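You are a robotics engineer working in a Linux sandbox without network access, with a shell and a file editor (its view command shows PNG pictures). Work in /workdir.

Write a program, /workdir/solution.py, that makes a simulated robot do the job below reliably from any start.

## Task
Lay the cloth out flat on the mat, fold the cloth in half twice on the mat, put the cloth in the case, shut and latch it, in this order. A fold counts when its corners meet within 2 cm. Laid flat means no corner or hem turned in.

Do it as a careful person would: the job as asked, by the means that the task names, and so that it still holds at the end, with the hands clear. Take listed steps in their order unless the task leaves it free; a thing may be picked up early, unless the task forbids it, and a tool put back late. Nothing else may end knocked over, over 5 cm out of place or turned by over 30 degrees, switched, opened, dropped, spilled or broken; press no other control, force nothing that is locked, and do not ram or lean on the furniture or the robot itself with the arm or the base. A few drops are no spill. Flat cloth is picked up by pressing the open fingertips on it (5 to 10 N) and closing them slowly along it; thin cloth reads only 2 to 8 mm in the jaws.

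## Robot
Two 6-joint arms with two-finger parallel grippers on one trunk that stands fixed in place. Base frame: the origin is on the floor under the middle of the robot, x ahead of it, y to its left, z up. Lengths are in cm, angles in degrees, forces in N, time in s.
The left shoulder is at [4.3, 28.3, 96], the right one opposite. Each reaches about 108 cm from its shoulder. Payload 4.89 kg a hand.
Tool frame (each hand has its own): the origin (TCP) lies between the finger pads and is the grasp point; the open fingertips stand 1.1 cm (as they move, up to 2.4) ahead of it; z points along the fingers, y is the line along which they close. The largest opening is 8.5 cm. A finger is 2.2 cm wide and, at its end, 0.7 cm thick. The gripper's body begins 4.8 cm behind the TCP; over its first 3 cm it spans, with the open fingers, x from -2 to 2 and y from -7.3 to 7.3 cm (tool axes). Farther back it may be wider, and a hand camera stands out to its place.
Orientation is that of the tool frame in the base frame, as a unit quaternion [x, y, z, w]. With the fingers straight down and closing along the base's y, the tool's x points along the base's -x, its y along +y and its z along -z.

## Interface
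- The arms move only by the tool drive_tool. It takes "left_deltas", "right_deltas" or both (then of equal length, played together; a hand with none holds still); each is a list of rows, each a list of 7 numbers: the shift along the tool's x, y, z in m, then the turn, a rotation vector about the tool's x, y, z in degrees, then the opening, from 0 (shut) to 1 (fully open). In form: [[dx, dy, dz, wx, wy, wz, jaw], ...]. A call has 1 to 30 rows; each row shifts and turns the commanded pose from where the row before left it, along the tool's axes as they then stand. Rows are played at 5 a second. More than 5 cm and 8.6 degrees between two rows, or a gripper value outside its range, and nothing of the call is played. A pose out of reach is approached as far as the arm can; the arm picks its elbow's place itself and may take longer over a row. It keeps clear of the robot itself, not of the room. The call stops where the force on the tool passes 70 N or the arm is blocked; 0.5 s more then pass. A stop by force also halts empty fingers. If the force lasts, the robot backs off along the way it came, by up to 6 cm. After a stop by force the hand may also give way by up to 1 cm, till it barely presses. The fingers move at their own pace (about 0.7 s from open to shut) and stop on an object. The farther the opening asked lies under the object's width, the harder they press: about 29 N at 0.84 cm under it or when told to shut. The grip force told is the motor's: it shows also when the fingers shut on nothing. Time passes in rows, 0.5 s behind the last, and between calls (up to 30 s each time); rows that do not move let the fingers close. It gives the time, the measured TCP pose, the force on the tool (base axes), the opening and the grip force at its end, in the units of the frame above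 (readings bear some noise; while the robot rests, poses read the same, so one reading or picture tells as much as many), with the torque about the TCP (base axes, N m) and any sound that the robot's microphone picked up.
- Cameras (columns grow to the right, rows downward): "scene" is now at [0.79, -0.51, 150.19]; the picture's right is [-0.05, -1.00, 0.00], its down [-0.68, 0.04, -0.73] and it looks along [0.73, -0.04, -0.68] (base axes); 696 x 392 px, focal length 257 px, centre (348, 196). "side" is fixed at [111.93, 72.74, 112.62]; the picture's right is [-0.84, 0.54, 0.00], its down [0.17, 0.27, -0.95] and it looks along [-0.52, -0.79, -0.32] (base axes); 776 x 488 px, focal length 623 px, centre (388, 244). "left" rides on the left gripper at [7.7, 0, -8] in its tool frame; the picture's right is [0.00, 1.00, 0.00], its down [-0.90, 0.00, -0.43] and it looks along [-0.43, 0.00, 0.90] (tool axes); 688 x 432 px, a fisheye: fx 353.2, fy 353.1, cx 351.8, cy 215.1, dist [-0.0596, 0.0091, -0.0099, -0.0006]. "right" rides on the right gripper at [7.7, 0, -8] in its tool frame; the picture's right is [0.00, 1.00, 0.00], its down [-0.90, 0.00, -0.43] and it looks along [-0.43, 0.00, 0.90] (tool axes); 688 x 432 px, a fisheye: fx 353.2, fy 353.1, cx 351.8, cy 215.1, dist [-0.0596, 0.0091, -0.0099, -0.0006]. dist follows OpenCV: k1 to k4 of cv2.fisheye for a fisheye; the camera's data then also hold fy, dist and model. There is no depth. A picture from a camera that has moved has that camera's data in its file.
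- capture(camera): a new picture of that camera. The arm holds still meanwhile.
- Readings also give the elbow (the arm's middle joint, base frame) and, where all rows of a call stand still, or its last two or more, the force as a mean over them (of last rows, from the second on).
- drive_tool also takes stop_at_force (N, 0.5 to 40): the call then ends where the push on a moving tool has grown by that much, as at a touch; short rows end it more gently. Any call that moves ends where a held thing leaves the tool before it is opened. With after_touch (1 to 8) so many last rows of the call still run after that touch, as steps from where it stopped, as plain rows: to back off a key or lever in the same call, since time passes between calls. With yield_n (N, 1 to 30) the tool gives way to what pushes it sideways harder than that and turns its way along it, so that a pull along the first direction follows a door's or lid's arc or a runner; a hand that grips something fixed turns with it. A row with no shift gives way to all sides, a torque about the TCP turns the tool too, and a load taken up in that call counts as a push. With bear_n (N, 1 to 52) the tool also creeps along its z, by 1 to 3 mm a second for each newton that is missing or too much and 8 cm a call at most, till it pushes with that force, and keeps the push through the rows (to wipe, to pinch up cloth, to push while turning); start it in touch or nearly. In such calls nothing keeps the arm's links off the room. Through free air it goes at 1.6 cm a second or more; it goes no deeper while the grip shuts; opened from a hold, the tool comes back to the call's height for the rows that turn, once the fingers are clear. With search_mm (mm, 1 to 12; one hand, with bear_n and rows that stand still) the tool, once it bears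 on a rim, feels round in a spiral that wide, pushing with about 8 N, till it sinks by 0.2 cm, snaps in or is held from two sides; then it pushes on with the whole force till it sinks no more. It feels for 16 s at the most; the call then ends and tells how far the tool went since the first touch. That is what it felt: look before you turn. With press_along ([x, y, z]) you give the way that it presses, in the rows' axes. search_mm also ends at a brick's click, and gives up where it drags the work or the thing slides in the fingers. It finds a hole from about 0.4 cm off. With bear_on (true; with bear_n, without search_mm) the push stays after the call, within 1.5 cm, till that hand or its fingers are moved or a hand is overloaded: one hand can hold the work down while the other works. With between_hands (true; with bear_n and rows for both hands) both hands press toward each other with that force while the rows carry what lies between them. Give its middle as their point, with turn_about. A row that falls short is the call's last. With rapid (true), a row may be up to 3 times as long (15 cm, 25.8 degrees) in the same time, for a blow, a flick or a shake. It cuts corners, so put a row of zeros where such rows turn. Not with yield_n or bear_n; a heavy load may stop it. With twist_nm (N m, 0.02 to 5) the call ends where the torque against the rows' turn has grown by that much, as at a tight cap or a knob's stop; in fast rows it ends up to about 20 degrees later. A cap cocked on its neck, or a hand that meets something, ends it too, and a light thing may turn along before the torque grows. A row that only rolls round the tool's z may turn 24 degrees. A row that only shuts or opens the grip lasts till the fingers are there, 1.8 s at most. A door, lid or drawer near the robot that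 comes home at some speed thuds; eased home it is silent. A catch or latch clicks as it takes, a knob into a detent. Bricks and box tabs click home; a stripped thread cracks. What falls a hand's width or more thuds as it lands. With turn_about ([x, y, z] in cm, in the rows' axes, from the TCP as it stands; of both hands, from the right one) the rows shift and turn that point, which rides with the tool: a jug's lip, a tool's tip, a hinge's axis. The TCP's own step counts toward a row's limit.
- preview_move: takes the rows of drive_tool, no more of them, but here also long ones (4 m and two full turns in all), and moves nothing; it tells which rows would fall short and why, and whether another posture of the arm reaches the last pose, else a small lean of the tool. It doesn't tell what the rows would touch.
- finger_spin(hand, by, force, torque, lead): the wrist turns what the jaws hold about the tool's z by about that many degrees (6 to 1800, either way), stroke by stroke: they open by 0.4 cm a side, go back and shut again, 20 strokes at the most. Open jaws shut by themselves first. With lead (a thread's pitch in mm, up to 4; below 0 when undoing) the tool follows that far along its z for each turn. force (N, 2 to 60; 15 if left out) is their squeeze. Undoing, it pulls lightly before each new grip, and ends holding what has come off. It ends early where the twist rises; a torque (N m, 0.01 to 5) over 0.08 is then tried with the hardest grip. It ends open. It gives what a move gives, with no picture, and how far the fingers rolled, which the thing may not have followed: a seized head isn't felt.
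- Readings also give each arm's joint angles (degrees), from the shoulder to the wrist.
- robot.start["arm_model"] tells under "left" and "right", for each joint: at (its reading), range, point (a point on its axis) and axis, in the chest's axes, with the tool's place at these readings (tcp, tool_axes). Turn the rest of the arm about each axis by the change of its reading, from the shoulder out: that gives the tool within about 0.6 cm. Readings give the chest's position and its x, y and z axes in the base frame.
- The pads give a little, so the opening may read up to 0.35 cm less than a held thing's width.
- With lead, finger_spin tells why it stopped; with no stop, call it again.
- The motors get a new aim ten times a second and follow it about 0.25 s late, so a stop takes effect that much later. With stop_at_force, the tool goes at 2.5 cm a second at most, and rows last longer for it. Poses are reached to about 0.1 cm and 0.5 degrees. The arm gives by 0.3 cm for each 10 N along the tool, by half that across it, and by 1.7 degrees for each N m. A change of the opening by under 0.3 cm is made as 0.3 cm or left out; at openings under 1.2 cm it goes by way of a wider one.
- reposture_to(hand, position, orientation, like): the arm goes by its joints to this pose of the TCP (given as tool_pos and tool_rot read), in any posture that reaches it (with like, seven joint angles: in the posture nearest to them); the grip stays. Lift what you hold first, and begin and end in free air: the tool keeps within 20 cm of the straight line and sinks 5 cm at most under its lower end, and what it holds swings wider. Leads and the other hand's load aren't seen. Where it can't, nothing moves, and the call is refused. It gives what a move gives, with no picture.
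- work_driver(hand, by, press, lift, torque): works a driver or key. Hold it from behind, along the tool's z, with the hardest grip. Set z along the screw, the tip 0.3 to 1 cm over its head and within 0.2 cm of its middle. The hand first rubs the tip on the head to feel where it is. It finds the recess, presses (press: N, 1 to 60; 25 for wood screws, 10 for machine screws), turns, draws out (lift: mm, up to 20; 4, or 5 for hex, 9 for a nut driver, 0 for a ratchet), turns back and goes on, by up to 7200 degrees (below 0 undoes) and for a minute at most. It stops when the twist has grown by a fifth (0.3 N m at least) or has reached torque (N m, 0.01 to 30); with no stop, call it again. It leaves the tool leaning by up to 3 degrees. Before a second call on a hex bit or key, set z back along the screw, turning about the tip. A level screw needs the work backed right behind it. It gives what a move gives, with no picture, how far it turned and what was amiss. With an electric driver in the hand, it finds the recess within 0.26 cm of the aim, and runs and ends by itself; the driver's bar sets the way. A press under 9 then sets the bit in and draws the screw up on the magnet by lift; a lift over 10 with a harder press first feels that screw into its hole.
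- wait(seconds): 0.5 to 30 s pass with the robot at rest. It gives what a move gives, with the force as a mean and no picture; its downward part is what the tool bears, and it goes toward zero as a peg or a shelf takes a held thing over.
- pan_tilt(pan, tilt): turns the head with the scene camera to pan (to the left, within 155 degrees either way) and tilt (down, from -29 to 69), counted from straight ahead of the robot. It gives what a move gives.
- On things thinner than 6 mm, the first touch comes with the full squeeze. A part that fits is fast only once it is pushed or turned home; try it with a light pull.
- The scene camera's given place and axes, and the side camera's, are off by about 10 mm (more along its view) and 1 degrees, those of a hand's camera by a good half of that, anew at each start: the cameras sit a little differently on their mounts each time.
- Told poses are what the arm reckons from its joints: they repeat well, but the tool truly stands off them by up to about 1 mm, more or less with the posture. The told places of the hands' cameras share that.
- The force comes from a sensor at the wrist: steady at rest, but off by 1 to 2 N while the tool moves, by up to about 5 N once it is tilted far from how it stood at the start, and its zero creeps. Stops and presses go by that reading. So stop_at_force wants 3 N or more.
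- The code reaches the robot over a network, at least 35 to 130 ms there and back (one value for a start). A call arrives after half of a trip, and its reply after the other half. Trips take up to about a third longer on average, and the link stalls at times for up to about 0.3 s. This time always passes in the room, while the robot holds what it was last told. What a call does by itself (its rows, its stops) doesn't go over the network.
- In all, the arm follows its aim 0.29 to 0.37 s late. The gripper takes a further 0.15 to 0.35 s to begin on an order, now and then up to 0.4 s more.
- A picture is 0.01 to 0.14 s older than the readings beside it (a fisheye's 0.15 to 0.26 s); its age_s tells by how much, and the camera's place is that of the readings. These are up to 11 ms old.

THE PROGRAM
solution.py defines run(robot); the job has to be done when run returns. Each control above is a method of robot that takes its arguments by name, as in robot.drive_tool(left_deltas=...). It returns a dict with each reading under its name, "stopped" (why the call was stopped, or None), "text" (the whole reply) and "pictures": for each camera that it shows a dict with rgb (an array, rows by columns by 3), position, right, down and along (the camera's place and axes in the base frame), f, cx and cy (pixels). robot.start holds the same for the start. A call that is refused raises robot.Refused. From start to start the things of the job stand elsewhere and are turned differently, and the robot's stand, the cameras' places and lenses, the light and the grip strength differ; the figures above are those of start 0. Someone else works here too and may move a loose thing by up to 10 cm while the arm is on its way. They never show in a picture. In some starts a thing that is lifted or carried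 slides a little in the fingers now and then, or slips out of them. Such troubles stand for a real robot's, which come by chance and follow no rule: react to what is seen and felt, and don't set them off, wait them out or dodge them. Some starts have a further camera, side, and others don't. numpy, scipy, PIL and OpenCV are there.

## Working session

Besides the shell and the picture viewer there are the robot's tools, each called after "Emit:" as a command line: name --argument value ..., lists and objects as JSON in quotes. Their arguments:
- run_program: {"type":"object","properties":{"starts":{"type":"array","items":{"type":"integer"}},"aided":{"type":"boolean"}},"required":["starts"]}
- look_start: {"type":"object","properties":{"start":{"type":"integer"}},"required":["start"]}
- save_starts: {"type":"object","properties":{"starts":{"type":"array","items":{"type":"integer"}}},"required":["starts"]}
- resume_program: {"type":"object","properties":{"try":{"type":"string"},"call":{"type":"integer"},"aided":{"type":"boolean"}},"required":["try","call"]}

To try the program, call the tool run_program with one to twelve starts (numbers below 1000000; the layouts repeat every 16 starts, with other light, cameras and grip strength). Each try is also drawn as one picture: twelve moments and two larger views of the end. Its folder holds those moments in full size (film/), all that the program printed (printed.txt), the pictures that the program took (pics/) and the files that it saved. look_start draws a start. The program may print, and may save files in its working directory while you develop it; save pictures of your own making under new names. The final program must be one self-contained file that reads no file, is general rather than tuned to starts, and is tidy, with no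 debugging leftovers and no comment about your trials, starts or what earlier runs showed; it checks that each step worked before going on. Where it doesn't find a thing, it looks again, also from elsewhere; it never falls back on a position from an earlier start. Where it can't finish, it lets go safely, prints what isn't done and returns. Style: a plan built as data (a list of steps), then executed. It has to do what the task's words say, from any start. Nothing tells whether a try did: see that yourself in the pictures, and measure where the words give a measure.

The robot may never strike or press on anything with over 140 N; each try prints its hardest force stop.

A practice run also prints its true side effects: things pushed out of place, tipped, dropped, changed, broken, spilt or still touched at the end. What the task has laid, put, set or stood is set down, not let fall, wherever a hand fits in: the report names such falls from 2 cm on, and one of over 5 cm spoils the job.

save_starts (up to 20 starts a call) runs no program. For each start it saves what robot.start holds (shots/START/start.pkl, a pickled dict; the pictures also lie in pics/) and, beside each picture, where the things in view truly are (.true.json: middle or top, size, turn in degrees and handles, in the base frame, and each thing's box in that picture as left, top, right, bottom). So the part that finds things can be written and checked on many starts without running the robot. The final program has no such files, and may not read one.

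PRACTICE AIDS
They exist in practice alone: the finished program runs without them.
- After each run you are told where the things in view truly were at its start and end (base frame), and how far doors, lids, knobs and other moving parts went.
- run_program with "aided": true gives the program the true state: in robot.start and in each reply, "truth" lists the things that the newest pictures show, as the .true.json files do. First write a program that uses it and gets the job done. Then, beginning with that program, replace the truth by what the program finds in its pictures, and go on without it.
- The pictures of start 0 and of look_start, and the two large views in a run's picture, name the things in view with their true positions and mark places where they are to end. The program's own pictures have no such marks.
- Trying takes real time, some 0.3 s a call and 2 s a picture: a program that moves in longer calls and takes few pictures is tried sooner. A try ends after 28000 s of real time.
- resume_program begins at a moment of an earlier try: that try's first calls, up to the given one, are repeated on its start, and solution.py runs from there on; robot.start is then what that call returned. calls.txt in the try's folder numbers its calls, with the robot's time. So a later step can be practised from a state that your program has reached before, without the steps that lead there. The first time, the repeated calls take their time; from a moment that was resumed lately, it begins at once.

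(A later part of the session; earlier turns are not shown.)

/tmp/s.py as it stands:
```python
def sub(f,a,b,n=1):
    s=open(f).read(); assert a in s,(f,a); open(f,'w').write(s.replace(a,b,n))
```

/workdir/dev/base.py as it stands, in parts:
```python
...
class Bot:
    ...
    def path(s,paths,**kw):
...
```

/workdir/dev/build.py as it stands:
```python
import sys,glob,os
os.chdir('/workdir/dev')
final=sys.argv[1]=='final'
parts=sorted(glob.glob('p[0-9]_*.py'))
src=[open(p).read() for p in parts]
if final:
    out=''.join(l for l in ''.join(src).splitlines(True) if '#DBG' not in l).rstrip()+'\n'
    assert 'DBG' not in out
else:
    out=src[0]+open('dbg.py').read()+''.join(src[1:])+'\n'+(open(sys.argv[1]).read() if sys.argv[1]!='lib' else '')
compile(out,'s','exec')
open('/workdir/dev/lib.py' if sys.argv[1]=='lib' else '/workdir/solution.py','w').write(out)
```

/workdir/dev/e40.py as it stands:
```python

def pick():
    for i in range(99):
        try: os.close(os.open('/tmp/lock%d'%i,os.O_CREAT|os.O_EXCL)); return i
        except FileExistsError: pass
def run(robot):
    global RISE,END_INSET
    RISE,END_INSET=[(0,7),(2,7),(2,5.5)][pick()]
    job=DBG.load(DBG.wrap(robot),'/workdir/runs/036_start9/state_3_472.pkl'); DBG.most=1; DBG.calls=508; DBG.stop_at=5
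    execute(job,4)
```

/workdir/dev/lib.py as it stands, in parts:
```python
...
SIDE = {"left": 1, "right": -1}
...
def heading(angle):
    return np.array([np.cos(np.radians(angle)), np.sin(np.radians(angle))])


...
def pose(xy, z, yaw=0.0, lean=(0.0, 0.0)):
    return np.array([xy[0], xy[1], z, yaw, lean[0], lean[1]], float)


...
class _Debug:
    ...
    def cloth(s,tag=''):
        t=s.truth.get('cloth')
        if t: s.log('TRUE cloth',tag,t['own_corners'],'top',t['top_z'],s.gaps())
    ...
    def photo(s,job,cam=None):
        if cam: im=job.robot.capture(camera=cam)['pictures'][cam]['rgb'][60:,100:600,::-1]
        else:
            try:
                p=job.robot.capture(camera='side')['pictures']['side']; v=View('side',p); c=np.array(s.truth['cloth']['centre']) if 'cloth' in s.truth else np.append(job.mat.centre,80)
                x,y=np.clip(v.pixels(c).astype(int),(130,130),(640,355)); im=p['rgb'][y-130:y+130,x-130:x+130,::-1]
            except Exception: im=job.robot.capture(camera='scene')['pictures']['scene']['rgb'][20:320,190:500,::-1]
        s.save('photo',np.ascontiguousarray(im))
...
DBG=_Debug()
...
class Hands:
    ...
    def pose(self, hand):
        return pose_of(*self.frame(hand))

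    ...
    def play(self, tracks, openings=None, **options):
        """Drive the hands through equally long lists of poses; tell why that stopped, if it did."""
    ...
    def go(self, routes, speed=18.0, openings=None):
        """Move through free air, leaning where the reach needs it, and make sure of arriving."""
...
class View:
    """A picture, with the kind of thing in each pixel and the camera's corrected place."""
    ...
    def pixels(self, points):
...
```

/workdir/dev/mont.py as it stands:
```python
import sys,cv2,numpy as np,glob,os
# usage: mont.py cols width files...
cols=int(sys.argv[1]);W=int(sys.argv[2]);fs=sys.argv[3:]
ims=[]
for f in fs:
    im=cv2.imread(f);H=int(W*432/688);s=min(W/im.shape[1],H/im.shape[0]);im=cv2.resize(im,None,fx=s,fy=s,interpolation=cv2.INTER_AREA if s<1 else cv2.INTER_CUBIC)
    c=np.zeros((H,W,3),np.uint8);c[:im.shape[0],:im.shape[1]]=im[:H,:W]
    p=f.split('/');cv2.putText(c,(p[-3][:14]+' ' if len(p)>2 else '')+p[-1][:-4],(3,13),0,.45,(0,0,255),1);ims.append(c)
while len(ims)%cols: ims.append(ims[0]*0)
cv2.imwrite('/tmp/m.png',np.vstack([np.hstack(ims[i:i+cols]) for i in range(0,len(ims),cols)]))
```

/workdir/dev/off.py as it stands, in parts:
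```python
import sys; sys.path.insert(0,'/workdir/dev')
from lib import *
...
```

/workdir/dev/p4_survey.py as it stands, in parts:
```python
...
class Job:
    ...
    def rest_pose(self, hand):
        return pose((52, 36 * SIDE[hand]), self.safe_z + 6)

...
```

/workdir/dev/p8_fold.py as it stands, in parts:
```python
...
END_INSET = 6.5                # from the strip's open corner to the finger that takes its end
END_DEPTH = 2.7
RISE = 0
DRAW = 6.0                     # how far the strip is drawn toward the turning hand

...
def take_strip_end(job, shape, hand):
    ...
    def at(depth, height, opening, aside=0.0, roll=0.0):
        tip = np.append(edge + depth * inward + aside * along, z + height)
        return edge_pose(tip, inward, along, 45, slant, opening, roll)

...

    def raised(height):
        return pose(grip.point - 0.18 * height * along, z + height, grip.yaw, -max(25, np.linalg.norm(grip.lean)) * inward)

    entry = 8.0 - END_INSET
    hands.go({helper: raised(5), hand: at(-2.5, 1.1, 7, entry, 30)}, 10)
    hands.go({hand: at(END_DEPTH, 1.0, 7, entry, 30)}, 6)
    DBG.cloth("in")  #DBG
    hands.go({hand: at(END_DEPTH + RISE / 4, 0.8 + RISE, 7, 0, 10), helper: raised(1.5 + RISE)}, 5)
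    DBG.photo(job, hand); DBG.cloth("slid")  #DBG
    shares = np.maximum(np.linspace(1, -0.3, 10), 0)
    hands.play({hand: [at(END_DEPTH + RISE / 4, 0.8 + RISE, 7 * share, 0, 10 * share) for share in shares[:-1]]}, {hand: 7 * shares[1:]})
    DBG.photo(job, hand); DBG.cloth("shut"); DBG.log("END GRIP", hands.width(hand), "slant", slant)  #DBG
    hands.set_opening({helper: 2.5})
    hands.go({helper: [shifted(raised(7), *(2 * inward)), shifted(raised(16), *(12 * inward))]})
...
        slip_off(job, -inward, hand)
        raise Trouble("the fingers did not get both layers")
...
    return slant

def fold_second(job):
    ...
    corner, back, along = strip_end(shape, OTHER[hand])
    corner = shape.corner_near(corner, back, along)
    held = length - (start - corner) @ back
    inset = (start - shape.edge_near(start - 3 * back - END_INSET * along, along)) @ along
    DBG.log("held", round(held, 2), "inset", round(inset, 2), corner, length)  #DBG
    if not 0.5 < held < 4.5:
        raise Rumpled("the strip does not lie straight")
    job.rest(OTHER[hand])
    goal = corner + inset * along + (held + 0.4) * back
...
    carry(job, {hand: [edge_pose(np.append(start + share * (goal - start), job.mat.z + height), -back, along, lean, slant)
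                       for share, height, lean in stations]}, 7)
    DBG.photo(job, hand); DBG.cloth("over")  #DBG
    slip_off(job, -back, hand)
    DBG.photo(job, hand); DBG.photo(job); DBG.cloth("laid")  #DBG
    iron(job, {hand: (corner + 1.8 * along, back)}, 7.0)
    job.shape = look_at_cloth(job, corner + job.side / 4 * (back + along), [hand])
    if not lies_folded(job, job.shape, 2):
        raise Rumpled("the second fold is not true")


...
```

View /tmp/m.png

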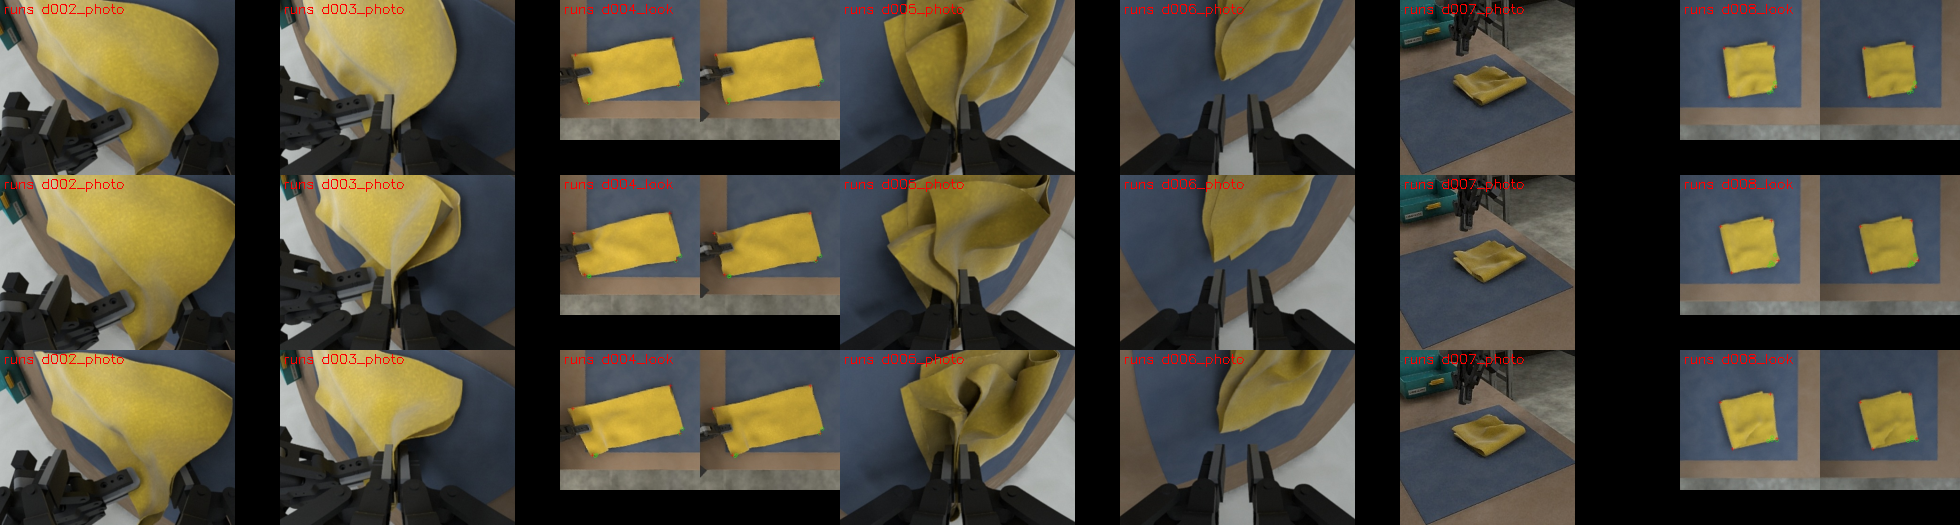

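```bash
cd /workdir; ls runs/065_start9/pics | head -30; cat > /tmp/pr.py <<'E'
import sys,json,glob; sys.path.insert(0,'/workdir/dev')
from lib import *
def load(f):
    j=json.load(open(f+'.json')); j['rgb']=cv2.imread(f+'.png')[:,:,::-1]; return View('x',j)
ims=[]
for f in sys.argv[1:]:
    v=load(f); im=np.ascontiguousarray(v.picture['rgb'][:,:,::-1]); im=cv2.resize(im,None,fx=1.4,fy=1.4)
    K=np.array([65.2,11.2]); a=heading(5)
    for z in range(0,7):
        P=np.array([[*(K+t*a),74.2+z] for t in np.arange(0,14.1,2)]); px=(v.pixels(P)*1.4).astype(int)
        cv2.polylines(im,[px],False,(0,0,255) if z%2==0 else (255,255,255),1)
        for t,p in zip(range(0,15,2),px):
            cv2.circle(im,tuple(p),2,(0,255,0),-1)
            if z==0: cv2.putText(im,str(t),tuple(p+(5,0)),0,.5,(255,255,255),1)
    ims.append(im[:604,:960])
cv2.imwrite('/tmp/m.png',np.vstack([np.hstack(ims[:2]),np.hstack(ims[2:4])]))
E
for r in 061 063 065 067; do ls runs/${r}_start9/pics/*left.png | tr '\n' ' '; echo; done
```

```text
575_right.json
575_right.png
579_scene.json
579_scene.png
582_left.json
582_left.png
583_right.json
583_right.png
587_right.json
587_right.png
593_left.json
593_left.png
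594_side.json
594_side.png
596_left.json
596_left.png
597_side.json
597_side.png
599_left.json
599_left.png
601_left.json
601_left.png
607_right.json
607_right.png
611_right.json
611_right.png
614_left.json
614_left.png
617_left.json
617_left.png
runs/061_start9/pics/593_left.png runs/061_start9/pics/596_left.png runs/061_start9/pics/599_left.png runs/061_start9/pics/602_left.png runs/061_start9/pics/606_left.png runs/061_start9/pics/609_left.png runs/061_start9/pics/613_left.png 
runs/063_start9/pics/582_left.png runs/063_start9/pics/594_left.png runs/063_start9/pics/597_left.png runs/063_start9/pics/610_left.png runs/063_start9/pics/613_left.png runs/063_start9/pics/617_left.png runs/063_start9/pics/620_left.png 
runs/065_start9/pics/582_left.png runs/065_start9/pics/593_left.png runs/065_start9/pics/596_left.png runs/065_start9/pics/599_left.png runs/065_start9/pics/601_left.png runs/065_start9/pics/614_left.png runs/065_start9/pics/617_left.png runs/065_start9/pics/621_left.png runs/065_start9/pics/624_left.png 
runs/067_start9/pics/582_left.png runs/067_start9/pics/595_left.png runs/067_start9/pics/597_left.png runs/067_start9/pics/610_left.png runs/067_start9/pics/613_left.png runs/067_start9/pics/621_left.png runs/067_start9/pics/624_left.png 
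```

```bash
cd /workdir; python3 /tmp/pr.py runs/065_start9/pics/593_left runs/065_start9/pics/596_left runs/061_start9/pics/593_left runs/063_start9/pics/594_left
```

```text
(no output)
```

View /tmp/m.png

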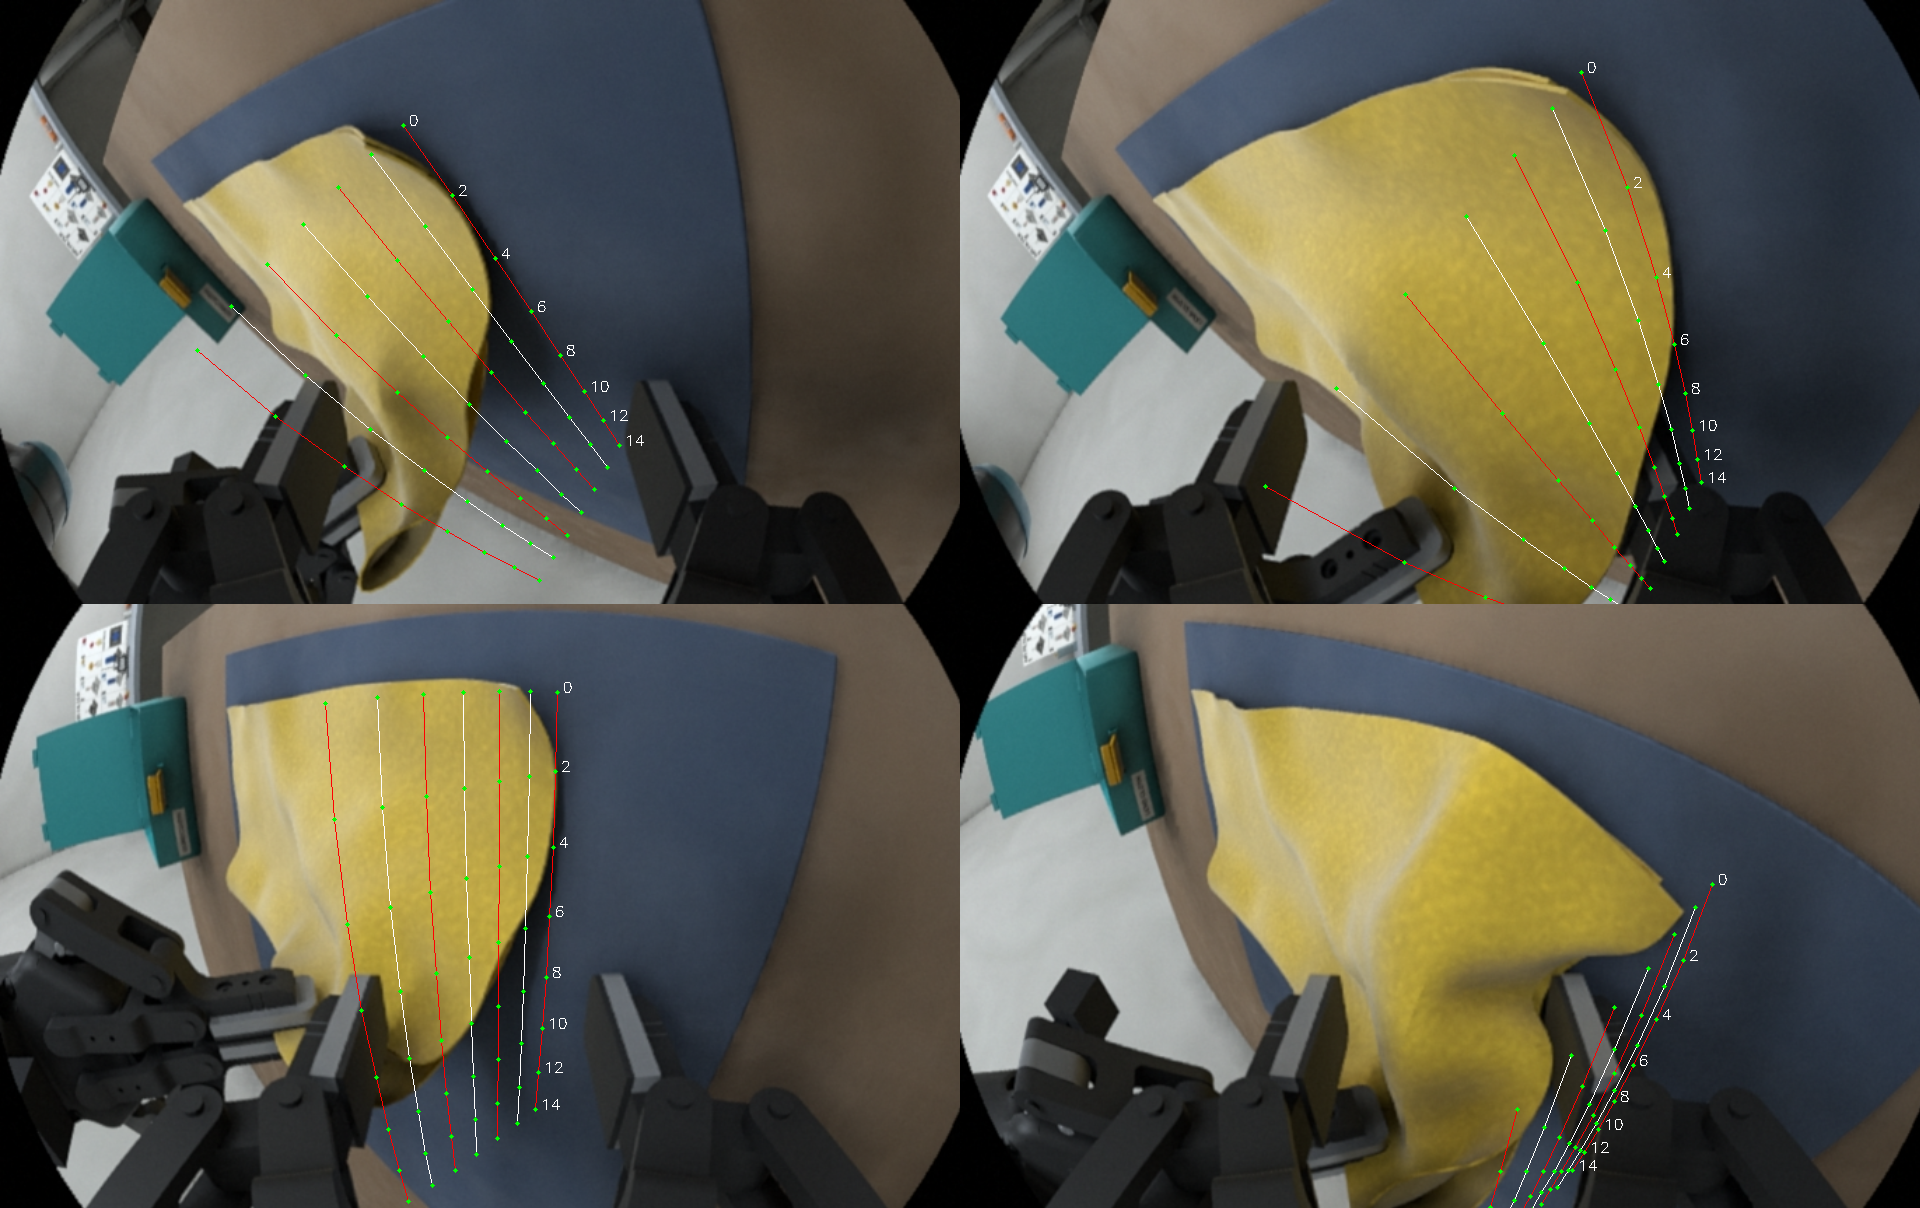

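```bash
cd /workdir/dev; cat > /tmp/ed.py <<'E'
exec(open('/tmp/s.py').read())
f='/workdir/dev/p8_fold.py'
s=open(f).read()
a=s.index('    hands.go({hand: at(END_DEPTH + RISE / 4'); b=s.index('    DBG.photo(job, hand); DBG.cloth("shut")')
s=s[:a]+'''    hands.go({hand: at(END_DEPTH, 0.8, 7, entry - 1.5, 15), helper: pose(grip.point + 0.5 * along, z + 1.0, grip.yaw, raised(0)[4:])}, 5)
    hands.go({hand: at(END_DEPTH, 0.7, 4, 0, 0)}, 4, {hand: 4.0})
    DBG.photo(job, hand); DBG.cloth("slid")  #DBG
    shares = np.maximum(np.linspace(1, -0.4, 8), 0)
    hands.play({hand: [at(END_DEPTH, 0.7, 4 * share) for share in shares[:-1]]}, {hand: 4 * shares[1:]})
'''+s[b:]
s=s.replace('RISE = 0\nDRAW = 6.0','DRAW = 1.5')
s=s.replace('(held + 0.4) * back','(held + 0.2) * back').replace("back)}, 7.0)","back)}, 5.0)")
s=s.replace('hands.go({hand: at(END_DEPTH, 0.7, 4, 0, 0)}, 4, {hand: 4.0})','hands.go({hand: at(END_DEPTH, 0.7, 5.5)}, 4, {hand: 5.5})').replace('4 * share','5.5 * share')
open(f,'w').write(s)
sub('/workdir/dev/p4_survey.py','pose((52, 36 * SIDE[hand])','pose((50, 47 * SIDE[hand])')
sub('/workdir/dev/e40.py','global RISE,END_INSET','global END_INSET,END_DEPTH')
sub('/workdir/dev/e40.py','RISE,END_INSET=[(0,7),(2,7),(2,5.5)]','END_INSET,END_DEPTH=[(1.8,2.7),(0.8,2.3)]')
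E
python3 /tmp/ed.py; rm -f /tmp/lock*; python3 build.py e40.py; sed -n '/^def take_strip_end/,/^def stow/p' p8_fold.py
```

```text
def take_strip_end(job, shape, hand):
    """Take both layers at the strip's end, which the other hand raises by the crease; give the hand's slant."""
    hands, helper, z = job.hands, OTHER[hand], job.mat.z
    corner, inward, along = strip_end(shape, hand)
    edge = shape.edge_near(corner + END_INSET * along, inward)
    last = np.append(edge + (job.side - DRAW - END_DEPTH) * inward, z + 1.5)
    slant = next((slant for slant in range(0, 40, 2)
                  if hands.arm[hand].slack(edge_pose(last, inward, along, -42, slant)) > 2.5), 40)

    def at(depth, height, opening, aside=0.0, roll=0.0):
        tip = np.append(edge + depth * inward + aside * along, z + height)
        return edge_pose(tip, inward, along, 45, slant, opening, roll)

    job.travel({hand: at(-8, 8, 7)}, {hand: 7.0})
    crease = shape.edge_near(corner + job.side / 2 * along + 6 * inward, -along)
    inset = (crease - shape.edge_near(crease - 1.5 * along - 6 * inward, inward)) @ inward
    grip = take_edges(job, {helper: (crease, -along)}, 2, inset)[helper]

    def raised(height):
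        return pose(grip.point - 0.18 * height * along, z + height, grip.yaw, -max(25, np.linalg.norm(grip.lean)) * inward)

    entry = 8.0 - END_INSET
    hands.go({helper: raised(5), hand: at(-2.5, 1.1, 7, entry, 30)}, 10)
    hands.go({hand: at(END_DEPTH, 1.0, 7, entry, 30)}, 6)
    DBG.cloth("in")  #DBG
    hands.go({hand: at(END_DEPTH, 0.8, 7, entry - 1.5, 15), helper: pose(grip.point + 0.5 * along, z + 1.0, grip.yaw, raised(0)[4:])}, 5)
    hands.go({hand: at(END_DEPTH, 0.7, 5.5)}, 4, {hand: 5.5})
    DBG.photo(job, hand); DBG.cloth("slid")  #DBG
    shares = np.maximum(np.linspace(1, -0.4, 8), 0)
    hands.play({hand: [at(END_DEPTH, 0.7, 5.5 * share) for share in shares[:-1]]}, {hand: 5.5 * shares[1:]})
    DBG.photo(job, hand); DBG.cloth("shut"); DBG.log("END GRIP", hands.width(hand), "slant", slant)  #DBG
    hands.set_opening({helper: 2.5})
    hands.go({helper: [shifted(raised(7), *(2 * inward)), shifted(raised(16), *(12 * inward))]})
    if hands.width(hand) < hands.empty[hand] + 0.14:
        slip_off(job, -inward, hand)
        raise Trouble("the fingers did not get both layers")
    carry(job, {hand: at(END_DEPTH - DRAW, 1.0, 0)}, 6)
    return slant


def fold_second(job):
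    """Take one end of the strip, draw it straight, and turn it over onto the other end."""
    hands, hand = job.hands, turning_hand(job)
    shape = current_shape(job)
    if not lies_folded(job, shape, 1):
        raise Rumpled("the cloth no longer lies folded")
    length = side_lengths(shape.corners())[3]
    slant = take_strip_end(job, shape, hand)
    start = hands.pose(hand)[:2]
    shape = look_at_cloth(job, shape.middle, [OTHER[hand]])
    corner, back, along = strip_end(shape, OTHER[hand])
    corner = shape.corner_near(corner, back, along)
    held = length - (start - corner) @ back
    inset = (start - shape.edge_near(start - 3 * back - END_INSET * along, along)) @ along
    DBG.log("held", round(held, 2), "inset", round(inset, 2), corner, length)  #DBG
    if not 0.5 < held < 4.5:
        raise Rumpled("the strip does not lie straight")
    job.rest(OTHER[hand])
    goal = corner + inset * along + (held + 0.2) * back
    stations = ((0.04, 4, 32), (0.25, 8.5, 10), (0.52, 9.5, -12), (0.76, 6.5, -30), (0.94, 3.5, -40), (1, 1.6, -42))
    carry(job, {hand: [edge_pose(np.append(start + share * (goal - start), job.mat.z + height), -back, along, lean, slant)
                       for share, height, lean in stations]}, 7)
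    DBG.photo(job, hand); DBG.cloth("over")  #DBG
    slip_off(job, -back, hand)
    DBG.photo(job, hand); DBG.photo(job); DBG.cloth("laid")  #DBG
    iron(job, {hand: (corner + 1.8 * along, back)}, 5.0)
    job.shape = look_at_cloth(job, corner + job.side / 4 * (back + along), [hand])
    if not lies_folded(job, job.shape, 2):
        raise Rumpled("the second fold is not true")


def stow_cloth(job):
```

Emit:
resume_program --try "047_start9" --call 508 --aided true

```text
start 9: the program ran to its end; ended at 977 s after 49 calls; force stops 0; side effects: none; picture: runs/070_start9/film.png
truly, at the start (base frame, cm): cloth middle [74.1, 30.3, 75.8], its own corners [[79.9, 36.4, 74.1], [78.1, 28.0, 74.1], [64.4, 23.9, 74.1], [77.8, 30.4, 77.0]], 24% lying open; mat top [81.0, 0.0, 74.2], turned -90.0 degrees; case top [87.2, -32.0, 74.4], turned 165.0 degrees; case lid middle [83.7, -44.7, 88.7], turned to 112.0 degrees (shut 0.0, open 112.0); case middle [87.3, -31.6, 76.9], turned 165.0 degrees; case latch middle [90.2, -21.1, 78.4], turned to 75.0 degrees (shut 0.0, open 75.0)
truly, at the end (base frame, cm): cloth middle [72.7, -8.3, 74.7], its own corners [[68.1, -14.5, 74.3], [66.7, -14.0, 74.3], [66.6, -16.0, 74.3], [65.8, -14.9, 74.3]], 28% lying open; mat top [81.0, 0.0, 74.2], turned -90.0 degrees; case top [76.0, -45.0, 74.4], turned 180.0 degrees; case lid middle [76.0, -58.2, 88.7], turned to 112.0 degrees (shut 0.0, open 112.0); case latch middle [76.0, -33.7, 78.4], turned to 75.0 degrees (shut 0.0, open 75.0); case middle [76.0, -44.5, 76.9], turned 180.0 degrees
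truly, parts that move: case lid turns from 0 (shut) to 112 (open) degrees: 112 at the start, 112 to 112 on the way, 112 at the end; case latch turns from 0 (shut) to 75 (open) degrees: 75 at the start, 75 to 75 on the way, 75 at the end
```

Emit:
resume_program --try "047_start9" --call 508 --aided true

```text
start 9: the program ran to its end; ended at 977 s after 49 calls; force stops 0; side effects: none; picture: runs/071_start9/film.png
truly, at the start (base frame, cm): cloth middle [74.1, 30.3, 75.8], its own corners [[79.9, 36.4, 74.1], [78.1, 28.0, 74.1], [64.4, 23.9, 74.1], [77.8, 30.4, 77.0]], 24% lying open; mat top [81.0, 0.0, 74.2], turned -90.0 degrees; case top [87.2, -32.0, 74.4], turned 165.0 degrees; case lid middle [83.7, -44.7, 88.7], turned to 112.0 degrees (shut 0.0, open 112.0); case middle [87.3, -31.6, 76.9], turned 165.0 degrees; case latch middle [90.2, -21.1, 78.4], turned to 75.0 degrees (shut 0.0, open 75.0)
truly, at the end (base frame, cm): cloth middle [72.7, -9.1, 74.7], its own corners [[68.0, -14.3, 74.3], [68.3, -17.6, 74.3], [67.7, -17.3, 74.3], [67.4, -16.8, 74.3]], 27% lying open; mat top [81.0, 0.0, 74.2], turned -90.0 degrees; case top [76.0, -45.0, 74.4], turned 180.0 degrees; case lid middle [76.0, -58.2, 88.7], turned to 112.0 degrees (shut 0.0, open 112.0); case latch middle [76.0, -33.7, 78.4], turned to 75.0 degrees (shut 0.0, open 75.0); case middle [76.0, -44.5, 76.9], turned 180.0 degrees
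truly, parts that move: case lid turns from 0 (shut) to 112 (open) degrees: 112 at the start, 112 to 112 on the way, 112 at the end; case latch turns from 0 (shut) to 75 (open) degrees: 75 at the start, 75 to 75 on the way, 75 at the end
```

```bash
cd /workdir; for r in 070 071; do echo; cut -c1-200 runs/${r}_start9/log.txt | grep -v "  view\|saved\|drive" | tail -n +8; done; python3 dev/mont.py 4 450 runs/070_start9/d00[1-8]* runs/071_start9/d00[1-8]*
```

```text
[526 926s] TRUE cloth in [[68.7, -15.7, 74.3], [67.5, -15.3, 74.7], [65.4, 11.3, 75.4], [65.4, 11.0, 75.2]] top 82.6 d01,12,23,30,02,13=[ 1.3 26.7  0.4 26.9 27.2 26.4] open 0.43
[529 930s] TRUE cloth slid [[68.7, -15.7, 74.3], [67.6, -15.3, 74.7], [64.5, 8.9, 77.6], [64.2, 8.7, 76.6]] top 79.0 d01,12,23,30,02,13=[ 1.2 24.6  1.1 24.9 25.2 24.3] open 0.46
[531 933s] TRUE cloth shut [[68.7, -15.7, 74.3], [67.6, -15.3, 74.6], [64.4, 10.2, 76.9], [63.9, 9.6, 76.3]] top 79.0 d01,12,23,30,02,13=[ 1.2 25.8  1.  25.8 26.4 25.2] open 0.47
[531 933s] END GRIP 0.28 slant 22
[540 945s] TRUE cloth look [[68.1, -14.5, 74.3], [66.3, -13.4, 74.7], [64.3, 12.1, 77.0], [63.7, 11.5, 76.4]] top 77.3 d01,12,23,30,02,13=[ 2.1 25.7  1.  26.5 27.  25.1] open 0.50
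[540 945s] area 383
[540 945s] held 1.96 inset 2.52 [ 66.45 -14.68] 26.989135599923337
[543 956s] TRUE cloth over [[68.1, -14.5, 74.3], [66.7, -14.0, 74.5], [66.4, -14.2, 77.7], [65.7, -13.8, 77.3]] top 78.0 d01,12,23,30,02,13=[1.5 3.2 0.9 3.9 3.8 3. ] open 0.26
[547 960s] TRUE cloth laid [[68.1, -14.5, 74.3], [66.7, -14.0, 74.4], [66.8, -15.9, 74.3], [66.1, -14.8, 74.3]] top 76.3 d01,12,23,30,02,13=[1.5 1.9 1.3 2.  1.9 1. ] open 0.27
[557 975s] TRUE cloth look [[68.1, -14.5, 74.3], [66.7, -14.0, 74.3], [66.6, -16.0, 74.3], [65.8, -14.9, 74.3]] top 76.2 d01,12,23,30,02,13=[1.5 2.  1.4 2.3 2.1 1.3] open 0.28
[557 975s] area 207
[557 975s] folded? 2 [0.95 0.07 0.91 1.41] gaps [0.63 0.55 1.15 0.97] out 0.68
[557 975s] STEP put the cloth in the case

[526 926s] TRUE cloth in [[68.7, -15.7, 74.3], [67.6, -15.3, 74.7], [65.4, 11.2, 75.4], [65.4, 11.0, 75.2]] top 82.6 d01,12,23,30,02,13=[ 1.2 26.6  0.3 26.9 27.1 26.4] open 0.43
[529 931s] TRUE cloth slid [[68.7, -15.7, 74.3], [67.6, -15.3, 74.7], [64.7, 8.7, 77.5], [64.5, 8.8, 76.6]] top 78.7 d01,12,23,30,02,13=[ 1.2 24.3  0.9 25.  24.9 24.4] open 0.46
[531 933s] TRUE cloth shut [[68.7, -15.7, 74.3], [67.6, -15.3, 74.6], [64.4, 10.2, 76.7], [63.9, 9.9, 76.3]] top 78.8 d01,12,23,30,02,13=[ 1.2 25.8  0.7 26.1 26.4 25.5] open 0.47
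[531 933s] END GRIP 0.2 slant 22
[540 946s] TRUE cloth look [[68.0, -14.4, 74.3], [66.9, -13.9, 74.6], [64.2, 11.9, 76.7], [63.8, 11.7, 76.4]] top 77.1 d01,12,23,30,02,13=[ 1.2 26.   0.5 26.5 26.7 25.8] open 0.49
[540 946s] area 382
[540 946s] held 1.74 inset 1.79 [ 67.06 -14.73] 26.950168914580413
[543 957s] TRUE cloth over [[68.0, -14.3, 74.3], [67.4, -14.5, 74.4], [67.2, -13.9, 76.6], [66.7, -13.8, 76.6]] top 77.2 d01,12,23,30,02,13=[0.6 2.3 0.5 2.7 2.5 2.4] open 0.25
[547 961s] TRUE cloth laid [[68.0, -14.3, 74.3], [68.3, -17.6, 74.3], [67.7, -17.4, 74.3], [67.0, -16.1, 74.3]] top 76.6 d01,12,23,30,02,13=[3.3 0.6 1.5 2.1 3.1 2. ] open 0.27
[557 976s] TRUE cloth look [[68.0, -14.3, 74.3], [68.3, -17.6, 74.3], [67.7, -17.3, 74.3], [67.4, -16.8, 74.3]] top 76.6 d01,12,23,30,02,13=[3.3 0.7 0.6 2.6 3.  1.2] open 0.27
[557 976s] area 206
[557 976s] folded? 2 [0.73 0.5  1.02 1.26] gaps [1.46 0.16 1.49 0.22] out 0.34
[557 976s] STEP put the cloth in the case
```

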